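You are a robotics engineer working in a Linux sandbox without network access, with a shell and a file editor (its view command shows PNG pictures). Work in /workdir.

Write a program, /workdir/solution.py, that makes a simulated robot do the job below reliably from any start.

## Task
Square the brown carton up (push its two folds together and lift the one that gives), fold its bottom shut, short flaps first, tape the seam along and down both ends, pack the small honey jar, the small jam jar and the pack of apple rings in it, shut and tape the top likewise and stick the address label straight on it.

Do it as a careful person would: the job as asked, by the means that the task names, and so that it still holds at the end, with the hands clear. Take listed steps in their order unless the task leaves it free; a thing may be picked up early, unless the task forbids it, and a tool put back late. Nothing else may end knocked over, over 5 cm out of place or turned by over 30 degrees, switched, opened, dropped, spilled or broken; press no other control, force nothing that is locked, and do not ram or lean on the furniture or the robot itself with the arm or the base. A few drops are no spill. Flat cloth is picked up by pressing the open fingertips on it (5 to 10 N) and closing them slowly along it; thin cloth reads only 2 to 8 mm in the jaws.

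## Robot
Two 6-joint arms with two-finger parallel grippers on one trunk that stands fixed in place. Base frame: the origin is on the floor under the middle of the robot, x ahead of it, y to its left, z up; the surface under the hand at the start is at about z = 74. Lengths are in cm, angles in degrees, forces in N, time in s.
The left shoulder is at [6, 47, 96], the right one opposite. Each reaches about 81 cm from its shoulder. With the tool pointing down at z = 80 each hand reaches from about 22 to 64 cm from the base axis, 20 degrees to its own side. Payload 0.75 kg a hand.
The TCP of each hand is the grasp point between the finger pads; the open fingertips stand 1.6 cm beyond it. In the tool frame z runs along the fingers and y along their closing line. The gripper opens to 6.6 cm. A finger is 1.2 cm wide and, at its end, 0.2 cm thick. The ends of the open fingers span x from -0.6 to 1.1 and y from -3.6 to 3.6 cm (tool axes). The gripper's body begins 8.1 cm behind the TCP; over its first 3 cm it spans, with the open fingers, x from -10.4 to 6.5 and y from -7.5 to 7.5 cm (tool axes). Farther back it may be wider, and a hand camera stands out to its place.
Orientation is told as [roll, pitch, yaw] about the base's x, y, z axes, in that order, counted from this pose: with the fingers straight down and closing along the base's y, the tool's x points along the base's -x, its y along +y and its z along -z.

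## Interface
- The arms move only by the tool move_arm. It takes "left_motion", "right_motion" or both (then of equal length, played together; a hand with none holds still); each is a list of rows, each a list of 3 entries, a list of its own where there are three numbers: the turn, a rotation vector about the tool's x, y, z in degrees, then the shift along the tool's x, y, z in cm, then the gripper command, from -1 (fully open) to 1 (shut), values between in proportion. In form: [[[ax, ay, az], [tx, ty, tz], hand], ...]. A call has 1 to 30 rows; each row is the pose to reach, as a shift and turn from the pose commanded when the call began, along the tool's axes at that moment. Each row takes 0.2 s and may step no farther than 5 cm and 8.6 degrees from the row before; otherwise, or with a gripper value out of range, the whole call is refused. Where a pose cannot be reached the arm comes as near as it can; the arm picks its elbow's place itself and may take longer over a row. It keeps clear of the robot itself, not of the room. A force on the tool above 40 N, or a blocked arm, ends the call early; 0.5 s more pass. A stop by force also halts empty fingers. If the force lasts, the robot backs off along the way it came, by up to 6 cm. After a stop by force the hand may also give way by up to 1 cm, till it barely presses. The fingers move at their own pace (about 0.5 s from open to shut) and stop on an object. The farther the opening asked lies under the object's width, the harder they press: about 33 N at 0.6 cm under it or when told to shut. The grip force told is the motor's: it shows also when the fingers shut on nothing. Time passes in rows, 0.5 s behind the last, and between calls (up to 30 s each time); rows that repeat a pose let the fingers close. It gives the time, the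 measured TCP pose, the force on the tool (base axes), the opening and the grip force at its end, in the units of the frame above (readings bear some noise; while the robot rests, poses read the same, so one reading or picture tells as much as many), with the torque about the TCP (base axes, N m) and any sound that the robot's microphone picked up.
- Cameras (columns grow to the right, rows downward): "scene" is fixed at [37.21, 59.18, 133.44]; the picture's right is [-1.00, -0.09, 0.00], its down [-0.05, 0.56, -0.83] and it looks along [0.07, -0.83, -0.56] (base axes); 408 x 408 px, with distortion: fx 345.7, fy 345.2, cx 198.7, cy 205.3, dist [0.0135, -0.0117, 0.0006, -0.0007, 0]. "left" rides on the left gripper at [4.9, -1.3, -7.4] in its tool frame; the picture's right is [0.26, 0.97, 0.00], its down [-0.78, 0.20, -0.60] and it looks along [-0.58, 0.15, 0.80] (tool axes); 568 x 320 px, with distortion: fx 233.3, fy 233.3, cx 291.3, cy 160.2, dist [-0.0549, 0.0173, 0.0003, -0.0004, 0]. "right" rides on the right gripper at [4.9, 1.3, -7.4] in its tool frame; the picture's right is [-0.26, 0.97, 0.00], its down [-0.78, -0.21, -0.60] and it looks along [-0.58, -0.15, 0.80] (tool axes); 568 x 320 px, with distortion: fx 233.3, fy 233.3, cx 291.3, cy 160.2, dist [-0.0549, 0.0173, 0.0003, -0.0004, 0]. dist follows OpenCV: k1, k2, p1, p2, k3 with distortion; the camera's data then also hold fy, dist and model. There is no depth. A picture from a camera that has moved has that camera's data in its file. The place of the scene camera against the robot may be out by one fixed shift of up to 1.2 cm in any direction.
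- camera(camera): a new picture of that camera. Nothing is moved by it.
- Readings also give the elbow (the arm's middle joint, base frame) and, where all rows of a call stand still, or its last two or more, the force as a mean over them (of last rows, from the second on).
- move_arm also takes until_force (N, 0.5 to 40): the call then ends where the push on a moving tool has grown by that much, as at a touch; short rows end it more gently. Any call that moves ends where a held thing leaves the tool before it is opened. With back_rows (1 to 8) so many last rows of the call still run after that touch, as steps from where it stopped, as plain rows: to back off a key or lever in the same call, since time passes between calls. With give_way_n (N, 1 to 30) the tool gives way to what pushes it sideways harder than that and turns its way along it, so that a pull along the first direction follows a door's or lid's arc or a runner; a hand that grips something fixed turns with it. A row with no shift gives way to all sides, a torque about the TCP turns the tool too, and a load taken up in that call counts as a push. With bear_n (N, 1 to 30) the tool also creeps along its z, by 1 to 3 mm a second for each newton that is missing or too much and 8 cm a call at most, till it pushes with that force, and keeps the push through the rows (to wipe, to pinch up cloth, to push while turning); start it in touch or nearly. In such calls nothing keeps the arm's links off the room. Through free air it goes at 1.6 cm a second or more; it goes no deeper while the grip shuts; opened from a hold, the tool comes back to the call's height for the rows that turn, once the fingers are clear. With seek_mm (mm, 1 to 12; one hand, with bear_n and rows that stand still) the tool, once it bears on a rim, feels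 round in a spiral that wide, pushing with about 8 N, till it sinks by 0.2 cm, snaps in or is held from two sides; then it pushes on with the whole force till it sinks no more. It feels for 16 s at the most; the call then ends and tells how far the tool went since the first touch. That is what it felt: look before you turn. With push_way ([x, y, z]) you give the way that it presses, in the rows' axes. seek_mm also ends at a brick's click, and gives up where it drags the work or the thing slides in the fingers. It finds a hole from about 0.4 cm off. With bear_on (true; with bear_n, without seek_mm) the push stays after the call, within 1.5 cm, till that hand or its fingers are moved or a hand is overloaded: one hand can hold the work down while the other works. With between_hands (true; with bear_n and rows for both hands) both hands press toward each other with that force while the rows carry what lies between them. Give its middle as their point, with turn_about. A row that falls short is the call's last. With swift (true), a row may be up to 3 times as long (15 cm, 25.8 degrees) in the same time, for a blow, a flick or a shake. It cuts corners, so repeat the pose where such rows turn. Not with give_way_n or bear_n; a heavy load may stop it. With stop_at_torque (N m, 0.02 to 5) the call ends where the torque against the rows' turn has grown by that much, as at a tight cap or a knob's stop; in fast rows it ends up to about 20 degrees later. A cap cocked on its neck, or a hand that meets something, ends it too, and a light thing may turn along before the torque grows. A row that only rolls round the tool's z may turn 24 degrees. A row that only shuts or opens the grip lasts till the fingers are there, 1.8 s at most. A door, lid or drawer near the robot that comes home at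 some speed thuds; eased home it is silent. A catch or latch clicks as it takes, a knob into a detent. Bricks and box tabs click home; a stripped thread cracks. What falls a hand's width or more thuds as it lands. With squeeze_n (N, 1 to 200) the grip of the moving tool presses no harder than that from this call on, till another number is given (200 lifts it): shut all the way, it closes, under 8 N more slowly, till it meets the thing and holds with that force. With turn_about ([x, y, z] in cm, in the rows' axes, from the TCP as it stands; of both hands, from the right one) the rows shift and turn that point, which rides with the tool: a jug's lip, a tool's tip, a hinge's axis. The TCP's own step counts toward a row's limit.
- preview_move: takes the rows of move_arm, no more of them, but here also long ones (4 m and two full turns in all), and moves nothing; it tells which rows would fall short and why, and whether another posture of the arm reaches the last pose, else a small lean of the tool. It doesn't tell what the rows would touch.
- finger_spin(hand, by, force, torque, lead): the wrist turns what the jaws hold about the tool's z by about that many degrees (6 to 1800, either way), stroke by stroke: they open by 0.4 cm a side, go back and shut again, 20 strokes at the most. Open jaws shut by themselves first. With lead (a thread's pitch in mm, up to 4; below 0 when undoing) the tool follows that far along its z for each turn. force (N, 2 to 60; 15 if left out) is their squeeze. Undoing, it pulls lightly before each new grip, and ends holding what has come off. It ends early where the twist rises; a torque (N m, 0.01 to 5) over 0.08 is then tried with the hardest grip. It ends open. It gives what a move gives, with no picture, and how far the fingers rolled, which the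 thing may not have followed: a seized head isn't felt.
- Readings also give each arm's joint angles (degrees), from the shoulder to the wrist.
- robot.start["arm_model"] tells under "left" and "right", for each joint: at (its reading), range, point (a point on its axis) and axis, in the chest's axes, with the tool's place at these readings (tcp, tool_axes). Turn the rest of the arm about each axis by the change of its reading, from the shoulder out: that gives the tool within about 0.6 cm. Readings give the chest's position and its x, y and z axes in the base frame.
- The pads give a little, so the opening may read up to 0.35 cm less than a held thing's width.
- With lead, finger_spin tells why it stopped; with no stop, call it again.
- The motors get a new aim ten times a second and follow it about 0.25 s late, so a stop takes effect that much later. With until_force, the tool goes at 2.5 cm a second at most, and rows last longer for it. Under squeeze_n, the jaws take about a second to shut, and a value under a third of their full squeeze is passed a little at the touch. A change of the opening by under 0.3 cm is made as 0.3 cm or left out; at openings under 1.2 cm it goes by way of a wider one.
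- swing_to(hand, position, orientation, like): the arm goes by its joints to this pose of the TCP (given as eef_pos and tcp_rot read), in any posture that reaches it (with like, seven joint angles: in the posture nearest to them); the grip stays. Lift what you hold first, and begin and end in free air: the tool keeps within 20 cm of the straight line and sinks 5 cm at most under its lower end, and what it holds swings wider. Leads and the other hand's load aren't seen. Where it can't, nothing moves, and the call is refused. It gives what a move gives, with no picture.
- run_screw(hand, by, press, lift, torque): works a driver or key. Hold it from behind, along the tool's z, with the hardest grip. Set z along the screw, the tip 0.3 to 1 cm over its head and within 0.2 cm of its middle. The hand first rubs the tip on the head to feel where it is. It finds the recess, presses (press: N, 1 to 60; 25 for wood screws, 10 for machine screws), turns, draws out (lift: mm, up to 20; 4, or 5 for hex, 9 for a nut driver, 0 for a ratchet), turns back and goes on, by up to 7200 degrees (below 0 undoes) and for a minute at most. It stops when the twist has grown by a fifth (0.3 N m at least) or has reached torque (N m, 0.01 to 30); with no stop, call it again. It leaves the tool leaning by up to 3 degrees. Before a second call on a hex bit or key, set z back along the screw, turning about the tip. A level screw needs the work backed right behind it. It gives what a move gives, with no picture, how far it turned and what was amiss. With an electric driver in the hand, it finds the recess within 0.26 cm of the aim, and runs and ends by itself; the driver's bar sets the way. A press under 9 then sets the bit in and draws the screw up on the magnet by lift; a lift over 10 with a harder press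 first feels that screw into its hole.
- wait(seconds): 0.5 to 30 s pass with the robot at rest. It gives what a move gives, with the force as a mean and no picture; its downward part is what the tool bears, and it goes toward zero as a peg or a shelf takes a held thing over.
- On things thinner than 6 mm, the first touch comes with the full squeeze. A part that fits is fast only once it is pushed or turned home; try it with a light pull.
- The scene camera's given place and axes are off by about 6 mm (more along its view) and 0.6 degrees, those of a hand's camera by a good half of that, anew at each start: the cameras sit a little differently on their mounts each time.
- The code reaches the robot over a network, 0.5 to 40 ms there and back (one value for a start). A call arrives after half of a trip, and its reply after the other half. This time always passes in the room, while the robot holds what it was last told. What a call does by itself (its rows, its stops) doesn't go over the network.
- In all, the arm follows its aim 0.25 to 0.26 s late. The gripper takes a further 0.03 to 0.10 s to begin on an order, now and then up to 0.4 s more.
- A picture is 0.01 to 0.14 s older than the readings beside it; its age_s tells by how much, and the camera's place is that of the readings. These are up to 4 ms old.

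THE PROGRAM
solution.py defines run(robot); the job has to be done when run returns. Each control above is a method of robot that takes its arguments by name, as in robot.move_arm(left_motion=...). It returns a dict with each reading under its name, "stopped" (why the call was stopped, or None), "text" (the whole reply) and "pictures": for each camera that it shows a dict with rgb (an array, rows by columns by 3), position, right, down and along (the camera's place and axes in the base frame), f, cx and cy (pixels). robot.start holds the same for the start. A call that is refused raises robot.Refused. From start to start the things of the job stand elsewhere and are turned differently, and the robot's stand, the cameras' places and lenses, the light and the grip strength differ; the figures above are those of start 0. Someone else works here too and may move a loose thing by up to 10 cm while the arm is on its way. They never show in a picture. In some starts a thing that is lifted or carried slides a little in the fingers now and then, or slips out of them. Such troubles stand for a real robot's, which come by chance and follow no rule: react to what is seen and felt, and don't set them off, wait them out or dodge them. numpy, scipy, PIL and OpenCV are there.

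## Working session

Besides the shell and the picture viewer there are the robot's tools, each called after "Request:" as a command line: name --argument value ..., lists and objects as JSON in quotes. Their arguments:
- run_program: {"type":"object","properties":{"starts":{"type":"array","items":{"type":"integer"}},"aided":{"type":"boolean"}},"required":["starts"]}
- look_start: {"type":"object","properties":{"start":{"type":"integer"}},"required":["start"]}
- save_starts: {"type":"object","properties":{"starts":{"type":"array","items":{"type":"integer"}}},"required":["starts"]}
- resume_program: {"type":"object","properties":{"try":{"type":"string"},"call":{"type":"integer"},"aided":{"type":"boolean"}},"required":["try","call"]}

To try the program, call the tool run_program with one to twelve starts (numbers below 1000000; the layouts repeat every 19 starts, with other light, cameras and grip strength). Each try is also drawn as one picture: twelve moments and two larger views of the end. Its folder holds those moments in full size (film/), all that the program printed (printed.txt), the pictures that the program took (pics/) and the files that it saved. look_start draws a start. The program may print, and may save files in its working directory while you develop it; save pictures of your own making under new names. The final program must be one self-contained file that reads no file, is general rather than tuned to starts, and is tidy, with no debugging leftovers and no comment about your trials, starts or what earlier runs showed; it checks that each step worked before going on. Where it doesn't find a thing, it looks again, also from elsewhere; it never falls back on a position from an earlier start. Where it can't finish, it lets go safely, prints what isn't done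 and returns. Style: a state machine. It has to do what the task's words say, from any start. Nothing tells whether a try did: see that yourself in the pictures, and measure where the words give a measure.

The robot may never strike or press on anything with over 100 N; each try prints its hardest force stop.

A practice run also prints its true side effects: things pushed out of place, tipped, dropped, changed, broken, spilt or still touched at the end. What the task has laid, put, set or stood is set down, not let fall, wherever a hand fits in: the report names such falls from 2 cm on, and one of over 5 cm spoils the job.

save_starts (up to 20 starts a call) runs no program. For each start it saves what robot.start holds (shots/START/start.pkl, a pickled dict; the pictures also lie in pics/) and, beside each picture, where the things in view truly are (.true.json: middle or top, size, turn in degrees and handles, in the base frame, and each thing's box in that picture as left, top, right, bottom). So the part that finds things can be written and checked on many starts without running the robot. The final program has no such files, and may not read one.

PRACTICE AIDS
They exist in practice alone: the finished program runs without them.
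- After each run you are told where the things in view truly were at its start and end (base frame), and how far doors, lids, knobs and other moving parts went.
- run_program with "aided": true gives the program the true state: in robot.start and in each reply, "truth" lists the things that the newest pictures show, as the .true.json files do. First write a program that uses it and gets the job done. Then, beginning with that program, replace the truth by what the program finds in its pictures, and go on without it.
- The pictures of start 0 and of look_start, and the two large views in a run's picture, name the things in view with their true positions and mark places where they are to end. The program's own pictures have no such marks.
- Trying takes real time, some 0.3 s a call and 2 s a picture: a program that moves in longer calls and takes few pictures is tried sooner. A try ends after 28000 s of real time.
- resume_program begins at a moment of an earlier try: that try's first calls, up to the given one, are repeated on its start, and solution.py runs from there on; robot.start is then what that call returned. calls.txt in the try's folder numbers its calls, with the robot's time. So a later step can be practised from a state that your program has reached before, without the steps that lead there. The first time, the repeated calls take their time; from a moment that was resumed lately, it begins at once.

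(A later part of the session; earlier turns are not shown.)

```bash
cd /workdir; wc -l dev/src/*.py
```

```text
   149 dev/src/a_geometry.py
   336 dev/src/b_robot.py
   319 dev/src/c_vision.py
   107 dev/src/d_things.py
   133 dev/src/e_poses.py
   277 dev/src/f_bench.py
   708 dev/src/g_job.py
  2029 total
```

```bash
cd /workdir; cat dev/src/a_geometry.py dev/src/b_robot.py
```

```text
"""Square up a carton, tape its bottom, pack it, tape its top and label it.

Lengths are in cm, angles in degrees and forces in N; poses are 4x4 matrices in the base frame.
The carton's frame has u along the seam, w across it and z up.
"""
import collections
import contextlib
import functools
import itertools
import re

import cv2
import numpy as np
from scipy.optimize import least_squares
from scipy.spatial.transform import Rotation

X, Y, Z = np.eye(3)
TABLE = 74.0
TABLE_EDGE = 27.0  # the table begins at this x or nearer
HANDS = ("left", "right")


# ---------------------------------------------------------------- geometry

def vec(*values):
    return np.array(values, float)


def unit(v):
    return np.asarray(v, float) / np.linalg.norm(v)


def sin(a):
    return np.sin(np.radians(a))


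def cos(a):
    return np.cos(np.radians(a))


def wrap(a, period=360):
    return (a + period / 2) % period - period / 2


def heading(v):
    return np.degrees(np.arctan2(v[1], v[0]))


def rx(a):
    c, s = cos(a), sin(a)
    return np.array([[1, 0, 0], [0, c, -s], [0, s, c]])


def ry(a):
    c, s = cos(a), sin(a)
    return np.array([[c, 0, s], [0, 1, 0], [-s, 0, c]])


def rz(a):
    c, s = cos(a), sin(a)
    return np.array([[c, -s, 0], [s, c, 0], [0, 0, 1]])


def from_rotvec(v):
    return cv2.Rodrigues(np.radians(np.asarray(v, float)))[0]


def to_rotvec(R):
    return Rotation.from_matrix(R).as_rotvec(degrees=True)


def pose(p=(0, 0, 0), R=None):
    M = np.eye(4)
    M[:3, 3] = p
    if R is not None:
        M[:3, :3] = R
    return M


def planar(x, y, yaw, z=TABLE):
    return pose((x, y, z), rz(yaw))


def twist(v):
    """The pose for three shifts and a rotation vector."""
    return pose(v[:3], from_rotvec(v[3:]))


def inverse(M):
    return pose(-M[:3, :3].T @ M[:3, 3], M[:3, :3].T)


def apply(M, points):
    return np.asarray(points, float) @ M[:3, :3].T + M[:3, 3]


def shifted(M, d):
    return pose(M[:3, 3] + d, M[:3, :3])


def backed(M, d):
    """The tool pose M drawn back along its fingers."""
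    return shifted(M, -d * M[:3, 2])


def about(point, axis, angle):
    R = from_rotvec(unit(axis) * angle)
    return pose(point - R @ point, R)


def blend(A, B, s):
    turn = to_rotvec(A[:3, :3].T @ B[:3, :3])
    return pose(A[:3, 3] + (B[:3, 3] - A[:3, 3]) * s, A[:3, :3] @ from_rotvec(turn * s))


def distance(A, B):
    """Length and angle between two poses."""
    trace = np.trace(A[:3, :3].T @ B[:3, :3])
    return np.linalg.norm(A[:3, 3] - B[:3, 3]), np.degrees(np.arccos(np.clip((trace - 1) / 2, -1, 1)))


def aim(z, x):
    """The orientation whose z lies along z and whose x lies nearest to x."""
    z = unit(z)
    x = unit(x - z * np.dot(x, z))
    return np.column_stack([x, np.cross(z, x), z])


def grid(xs, ys, zs):
    return np.array(np.meshgrid(xs, ys, zs), float).reshape(3, -1).T


def best_of(candidates, cost, rooms, enough):
    """The candidate that leaves most room, counted up to enough, for the least cost; and that room.

    rooms(candidate) yields the room that is left in each respect.
    """
    best, best_room, best_value = None, -99.0, -np.inf
    for candidate in sorted(candidates, key=cost):
        room, price = enough, cost(candidate)
        if room - price <= best_value:
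            break
        for value in rooms(candidate):
            room = min(room, value)
            if room - price <= best_value:
                break
        else:
            best, best_room, best_value = candidate, room, room - price
    return best, best_room
# ---------------------------------------------------------------- the robot

OPEN = 6.6
TIP = 1.6  # the fingertips' place beyond the TCP
DOWN = np.diag([-1.0, 1, -1])


class Trouble(Exception):
    """A step did not turn out as it should."""


class Stopped(Trouble):
    """A move was cut short."""


def tip(point, R):
    """The tool pose that puts the middle between the fingertips at a point."""
    return pose(point - R[:, 2] * TIP, R)


@functools.lru_cache(None)
def hand_points(gap=OPEN):
    """Points on the outside of the fingers, their rail, the camera, the housing and the wrist."""
    points = [grid([-2.3, 2.3], np.linspace(-7.5, 7.5, 9), [-8.1, -11]), grid([4.3, 6.6], [-2.6, 0, 2.6], [-7.7, -10.2]),
              grid([-3.5, 3.5], [-3, 3], [-13, -16, -20])]
    points += [grid([x], [-3, 0, 3], [z]) for x, z in ((-7, -12.5), (-8.7, -11.5), (-10.4, -10.5), (-13, -13), (-12, -15.5))]
    for back in (0, 1, 2, 3, 4.5, 6, 7.4):
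        points.append(grid(vec(-1, 0, 1) * (0.6 + 0.324 * back), vec(-1, 1) * (gap / 2 + 0.2 + 0.306 * back), [TIP - back]))
    return np.vstack(points)


def clearance(points, solids):
    """The least distance from the points to the solids, each a pose, half sizes and a radius around them."""
    places, halves, radii = (np.array(column) for column in zip(*solids))
    x, y, z = (abs(places[:, :3, i] @ points.T - (places[:, :3, i] * places[:, :3, 3]).sum(1)[:, None]) - halves[:, i, None] for i in range(3))
    inside = np.minimum(np.maximum(np.maximum(x, y), z), 0)
    return ((np.sqrt(sum(np.maximum(beyond, 0) ** 2 for beyond in (x, y, z))) + inside).min(1) - radii).min()


class Arm:
    """One arm: its kinematics, what its readings are off by and what it was last told."""

    UPPER, FORE, HAND, BEND = 30.585, 30.0, 19.972, 11.225
    FLANGE = ry(-90) @ DOWN
    LOW, HIGH = vec(-175, -104, 2, -175, -105, -175), vec(175, 70, 172, 175, 126, 175)
    SAG = vec(0, -1.03, -0.33, 0, 0, 0)  # by how much a command has to lead a joint: against weight,
    PLAY = vec(0.17, 1.0, 0.45, 0.28, 0.3, 0.22)  # against friction,
    STIFFNESS = vec(2.9, 4.3, 3.6, 1.15, 1.8, 0.38)  # and against a load (N m per degree)

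    def __init__(self, hand, reply):
        self.hand = hand
        self.shoulder = vec(6, 47 if hand == "left" else -47, 96)
        self.base = pose(self.shoulder)
        self.signs = vec(-1, 1, 1, -1, 1, -1) if hand == "left" else np.ones(6)
        self.offset = np.zeros(6)
        self.trend = np.zeros(6)
        self.jaws = OPEN
        self.read(reply)
        self.rest()

    def read(self, reply):
        turn = Rotation.from_euler("xyz", reply[f"{self.hand}_tcp_rot"], degrees=True).as_matrix()
        self.told = pose(reply[f"{self.hand}_eef_pos"], turn @ DOWN)
        self.reading = self.refined(self.told, np.delete(reply[f"{self.hand}_joint angles"], 2) * self.signs)
        self.gap = reply[f"{self.hand}_finger_gap"]

    def refined(self, told, reading):
        q = self.solve(self.base @ shifted(told, -self.shoulder), reading)
        return reading if abs(q - reading).max() > 3 else q

    def as_told(self, reading):
        """The tool pose that the robot itself reckons from these joint readings."""
        return self.chain(reading, pose(self.shoulder))[0]

    def rest(self):
        """Note that the arm is commanded to where it is."""
        self.command, self.goal, self.load = self.told, self.tool, np.zeros(6)

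    def settle(self):
        """Stay right here from now on, without leading the joints against their friction."""
        self.goal, self.trend = self.tool, np.zeros(6)

    @property
    def q(self):
        return self.reading + self.offset

    @property
    def tool(self):
        return self.forward(self.q)

    def chain(self, q, base=None):
        """The tool's pose, a point on each joint's axis, and these axes."""
        base = self.base if base is None else base
        waist = base[:3, :3] @ rz(q[0])
        elbow = base[:3, 3] + waist @ ry(q[1] + self.BEND) @ Z * self.UPPER
        fore = waist @ ry(q[1] + q[2] - 90)
        wrist = elbow + fore[:, 0] * self.FORE
        rolled = fore @ rx(q[3])
        bent = rolled @ ry(q[4])
        R = bent @ rx(q[5]) @ self.FLANGE
        return (pose(wrist + R[:, 2] * self.HAND, R), np.array([base[:3, 3]] * 2 + [elbow] + [wrist] * 3),
                np.array([waist[:, 2], waist[:, 1], waist[:, 1], fore[:, 0], rolled[:, 1], bent[:, 0]]))

    def forward(self, q):
        return self.chain(q)[0]

    def solve(self, M, near=None):
        """Joint angles for a tool pose; with near, those of the nearer wrist posture. Out of reach, the elbow overshoots."""
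        M = inverse(self.base) @ M
        d = M[:3, 3] - M[:3, 2] * self.HAND
        length = np.linalg.norm(d)
        span = min(max(length, 5), self.UPPER + self.FORE - 0.02)
        dip = np.degrees(np.arccos(d[2] / length))
        a, b = np.degrees(np.arccos([(m * m + span * span - n * n) / (2 * m * span)
                                     for m, n in ((self.UPPER, self.FORE), (self.FORE, self.UPPER))]))
        W = (rz(heading(d)) @ ry(dip + b - 90)).T @ M[:3, :3] @ self.FLANGE.T
        wrist = np.degrees([np.arctan2(W[1, 0], -W[2, 0]), np.arccos(min(max(W[0, 0], -1), 1)), np.arctan2(W[0, 1], W[0, 2])])
        q = vec(heading(d), dip - a - self.BEND, a + b + self.BEND - 4 * abs(length - span), *wrist)
        if near is None:
            return q
        return min((near + wrap(option - near) for option in (q, self.flipped(q))), key=lambda o: abs(o - near).sum())

    @staticmethod
    def flipped(q):
        return wrap(q * vec(1, 1, 1, 1, -1, 1) + vec(0, 0, 0, 180, 0, 180))

    def margin(self, q):
        """Degrees left to the nearest joint limit or to the stretched elbow."""
        return min((q - self.offset - self.LOW).min(), (self.HIGH - q + self.offset).min(), q[2] - 22)

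    def slack(self, M):
        """Degrees by which a pose lies within reach and away from the straight wrist."""
        q = self.solve(M)
        return min(self.margin(q * (1, 1, 1, 0, 1, 0)), q[4] - 6)

    def reach(self, M, near):
        """Joint angles within the limits for a tool pose; where need be, the tool leans about its fingertips."""
        q = self.solve(M, near)
        if self.margin(q) >= 1:
            return q

        def miss(q):
            N = self.forward(q)
            return np.r_[apply(N, Z * TIP) - apply(M, Z * TIP), to_rotvec(N[:3, :3].T @ M[:3, :3]) / 25]

        low, high = np.maximum(self.LOW + self.offset, vec(-999, -999, 22, -999, -999, -999)) + 1, self.HIGH + self.offset - 1
        best = least_squares(miss, np.clip(q, low + 0.01, high - 0.01), bounds=(low, high), xtol=1e-4)
        if np.linalg.norm(best.fun) > 1.3:
            raise Trouble(f"the {self.hand} hand does not reach {M[:3, 3].round()}")
        return best.x

    def posture(self, way):
        """The joint angles at the start of a way from which all of it is best followed."""
        first = self.solve(way[0])
        poses = [blend(A, B, s) for A, B in zip(way, way[1:]) for s in np.linspace(0, 1, int(distance(A, B)[1] / 25) + 3)[1:]]
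        options = []
        for start in (first, self.flipped(first)):
            joints = list(itertools.accumulate(poses, lambda q, M: self.solve(M, q), initial=start))
            least = min(self.margin(np.r_[0, 0, 90, q[3:]]) for q in joints)
            options.append((100 * min(least, 5) + 10 * min(least, 30) - abs(start - self.q).sum(), start))
        return self.reach(way[0], max(options, key=lambda option: option[0])[1])

    def between(self, A, B, near=None):
        """Evenly spaced joint angles from pose A to pose B."""
        a, b = self.reach(A, near), self.solve(B)
        b = self.reach(B, min(b, self.flipped(b), key=lambda q: abs(q - a).sum() - 50 * min(self.margin(q), 0)))
        return np.linspace(a, b, int(abs(b - a).max() / 10) + 3)

    def glide_way(self, A, B):
        return [self.forward(q) for q in self.between(A, B)]

    def body(self, q, gap=OPEN):
        """Points on the hand and along the forearm."""
        M, joints, _ = self.chain(q)
        fore = np.linspace(joints[3], joints[2], 6)
        return np.vstack([apply(M, hand_points(gap)), fore - 3.5 * Z, fore + 3 * Y, fore - 3 * Y])

    def commands(self, targets):
        """The poses to command so that the tool gets to each target's pose and exerts its load there."""
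        q, trend, out = self.q, self.trend, []
        for M, load, _ in targets:
            new = self.reach(M, q)
            moving = abs(new - q) > 0.06
            trend, q = np.where(moving, np.sign(new - q), trend), np.where(moving, new, q)
            _, joints, axes = self.chain(new)
            torque = np.cross(axes, M[:3, 3] - joints) @ load[:3] / 100 + axes @ load[3:]
            lead = new - self.offset + self.SAG + self.PLAY * trend + torque / self.STIFFNESS
            out.append((self.as_told(np.clip(lead, self.LOW + 0.1, self.HIGH - 0.1)), trend))
        return out

    def stations(self, poses, loads, jaws):
        """A way as a list of (pose, load, opening) that begins with the present one; None keeps a value."""
        poses = np.reshape(self.goal if poses is None else poses, (-1, 4, 4))
        loads = np.atleast_2d(self.load if loads is None else np.asarray(loads, float))
        loads = np.pad(loads, ((0, 0), (0, 6 - loads.shape[1])))
        openings = np.atleast_1d(self.jaws if jaws is None else jaws)
        first = (self.goal, self.load, self.jaws if len(openings) > 1 else openings[0])
        return [first] + [tuple(v[min(i, len(v) - 1)] for v in (poses, loads, openings)) for i in range(len(poses))]


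class Rig:
    """Moves both arms by true tool poses and by the forces that the tools are to exert."""

    def __init__(self, robot):
        self.robot = robot
        self.arms = {hand: Arm(hand, robot.start) for hand in HANDS}
        self.heard = []

    def call(self, control, **arguments):
        try:
            reply = getattr(self.robot, control)(**arguments)
        except self.robot.Refused as refusal:
            raise Trouble(f"{control} was refused: {refusal}") from refusal
        for arm in self.arms.values():
            arm.read(reply)
        for line in reply["text"].splitlines():
            if line.startswith("heard:"):
                self.heard += [sound.strip() for sound in line[6:].split(",")]
        return reply

    def wait(self, seconds):
        self.call("wait", seconds=seconds)

    def swing(self, hand, q, splits=3):
        """Go to a posture by the joints; a swing that is refused is made in halves."""
        arm = self.arms[hand]
        M = arm.as_told(q - arm.offset)
        turn = Rotation.from_matrix(M[:3, :3] @ DOWN).as_euler("xyz", degrees=True)
        try:
            reply = self.call("swing_to", hand=hand, position=M[:3, 3].tolist(), orientation=turn.tolist(),
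                              like=np.insert((q - arm.offset) * arm.signs, 2, 0).tolist())
        except Trouble:
            if not splits:
                raise
            self.swing(hand, (arm.q + q) / 2, splits - 1)
            return self.swing(hand, q, splits - 1)
        arm.command, arm.goal, arm.load = M, arm.forward(q), np.zeros(6)
        if reply["stopped"]:
            arm.rest()
            raise Stopped(reply["stopped"])

    def go(self, hand, poses=None, force=None, jaws=None, **options):
        self.move({hand: (poses, force, jaws)}, **options)

    def glide(self, hand, M, **options):
        """Carry something to a pose so that the joints turn evenly. Rows cannot pass the straight wrist, a swing can."""
        arm = self.arms[hand]
        joints = arm.between(arm.goal, M, arm.q)
        straight = [i for i, q in enumerate(joints[:-1]) if abs(q[4]) < 14]
        if straight:
            self.go(hand, [arm.forward(q) for q in joints[:max(straight[0], 1)]], turn=8, **options)
            joints = joints[straight[-1] + 1:]
            self.swing(hand, joints[0])
        self.go(hand, [arm.forward(q) for q in joints], turn=8, **options)

    def move(self, ways, step=2.5, turn=6.0, hold=0, insist=False, **options):
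        """Play a way (poses, loads, openings) for one hand or for each, in rows of at most step and turn.

        With insist it goes on after a few stops, as the joints' friction alone can cause them.
        """
        stations = {hand: self.arms[hand].stations(*way) for hand, way in ways.items()}
        count = max(map(len, stations.values()))
        stations = {hand: way + way[-1:] * (count - len(way)) for hand, way in stations.items()}
        targets = {hand: [] for hand in ways}
        for i in range(1, count):
            pairs = {hand: way[i - 1:i + 1] for hand, way in stations.items()}
            rows = max(np.max(vec(*distance(a[0], b[0]), np.linalg.norm(b[1] - a[1]), 1) / (step, turn, 2, 1)) for a, b in pairs.values())
            for hand, (a, b) in pairs.items():
                targets[hand] += [(blend(a[0], b[0], s), a[1] + (b[1] - a[1]) * s, a[2] + (b[2] - a[2]) * s)
                                  for s in np.linspace(0, 1, int(rows + 0.999) + 1)[1:]]
        targets = {hand: way + way[-1:] * hold for hand, way in targets.items()}
        for _ in range(4):
            done = self.play(targets, insist, options)
            if done is None:
                return
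            targets = {hand: way[done:] for hand, way in targets.items()}
        raise Stopped("the move is cut short again and again")

    def play(self, targets, insist, options):
        """Send the targets as rows. Returns None, or the target to go on from after a harmless stop."""
        commands = {hand: self.arms[hand].commands(way) for hand, way in targets.items()}
        last, rows = {hand: self.arms[hand].command for hand in targets}, []
        for i in range(len(next(iter(targets.values())))):
            parts = max(np.max(vec(*distance(last[hand], commands[hand][i][0])) / (4.9, 8.4)) for hand in targets)
            for s in np.linspace(0, 1, int(parts) + 2)[1:]:
                rows.append((i, {hand: blend(last[hand], commands[hand][i][0], s) for hand in targets}))
            last = rows[-1][1]
        for first in range(0, len(rows), 30):
            batch, motions = rows[first:first + 30], {}
            for hand in targets:
                steps = [(inverse(self.arms[hand].command) @ poses[hand], targets[hand][i][2]) for i, poses in batch]
                motions[f"{hand}_motion"] = [[to_rotvec(D[:3, :3]).tolist(), D[:3, 3].tolist(), float(1 - 2 * np.clip(jaws / OPEN, 0, 1))]
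                                             for D, jaws in steps]
            reply = self.call("move_arm", **motions, **options)
            cut = reply["stopped"] or next((line for line in reply["text"].splitlines() if "hand out of reach" in line), None)
            row = re.search(r"stopped in row (\d+)", cut or "")
            i, poses = batch[min(int(row[1]), len(batch)) - 1 if row else -1]
            for hand in targets:
                arm = self.arms[hand]
                (arm.goal, arm.load, arm.jaws), arm.command, arm.trend = targets[hand][i], poses[hand], commands[hand][i][1]
                if cut:
                    arm.rest()
            empty = cut and all(targets[hand][i][2] > 0.5 for hand in targets if f"({hand} hand)" in cut)
            if cut and (empty if "left the tool" in cut else insist):
                return i
            if cut:
                raise Stopped(cut)
        return None

    def free(self, hand, joints, solids, gap=OPEN):
        """The least clearance from the solids while the joints go straight from each posture to the next."""
        arm = self.arms[hand]
        between = [q for a, b in zip(joints, joints[1:]) for q in np.linspace(a, b, int(abs((b - a) * (3, 3, 2, 1, 1, 0.7)).max() / 9) + 2)]
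        return min(clearance(arm.body(q, gap), solids) for q in between)

    def travel(self, hand, way, solids):
        """Swing through free air to the first pose of a way, in the posture that suits all of it."""
        arm = self.arms[hand]
        goal = arm.posture(way)
        inward = [vec(0, 0, 0), vec(0, 0, 8), vec(-3, 0, 16), vec(-6, arm.shoulder[1] / 5, 22), vec(-10, arm.shoulder[1] / 2.5, 25)]
        ends = [[q for q in (arm.solve(shifted(arm.forward(end), d), end) for d in inward) if arm.margin(q) > 0] or [end] for end in (arm.q, goal)]
        needed = min(3.0, *(clearance(arm.body(q), solids) - 0.3 for q in (arm.q, goal)))
        best = None
        for i, j in sorted(itertools.product(*(range(len(e)) for e in ends)), key=lambda pair: (max(pair), sum(pair))):
            joints = [arm.q, ends[0][i], ends[1][j], goal]
            room = self.free(hand, joints, solids)
            if best is None or room > best[0]:
                best = room, joints
            if room >= needed:
                break
        for a, b in zip(best[1], best[1][1:]):
            if abs(b - a).max() > 0.01:
                for q in np.linspace(a, b, int(abs((b - a) * (1.5, 1.5, 1.5, 1, 1, 0.4)).max() / 75) + 2)[1:]:
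                    self.swing(hand, q)
```

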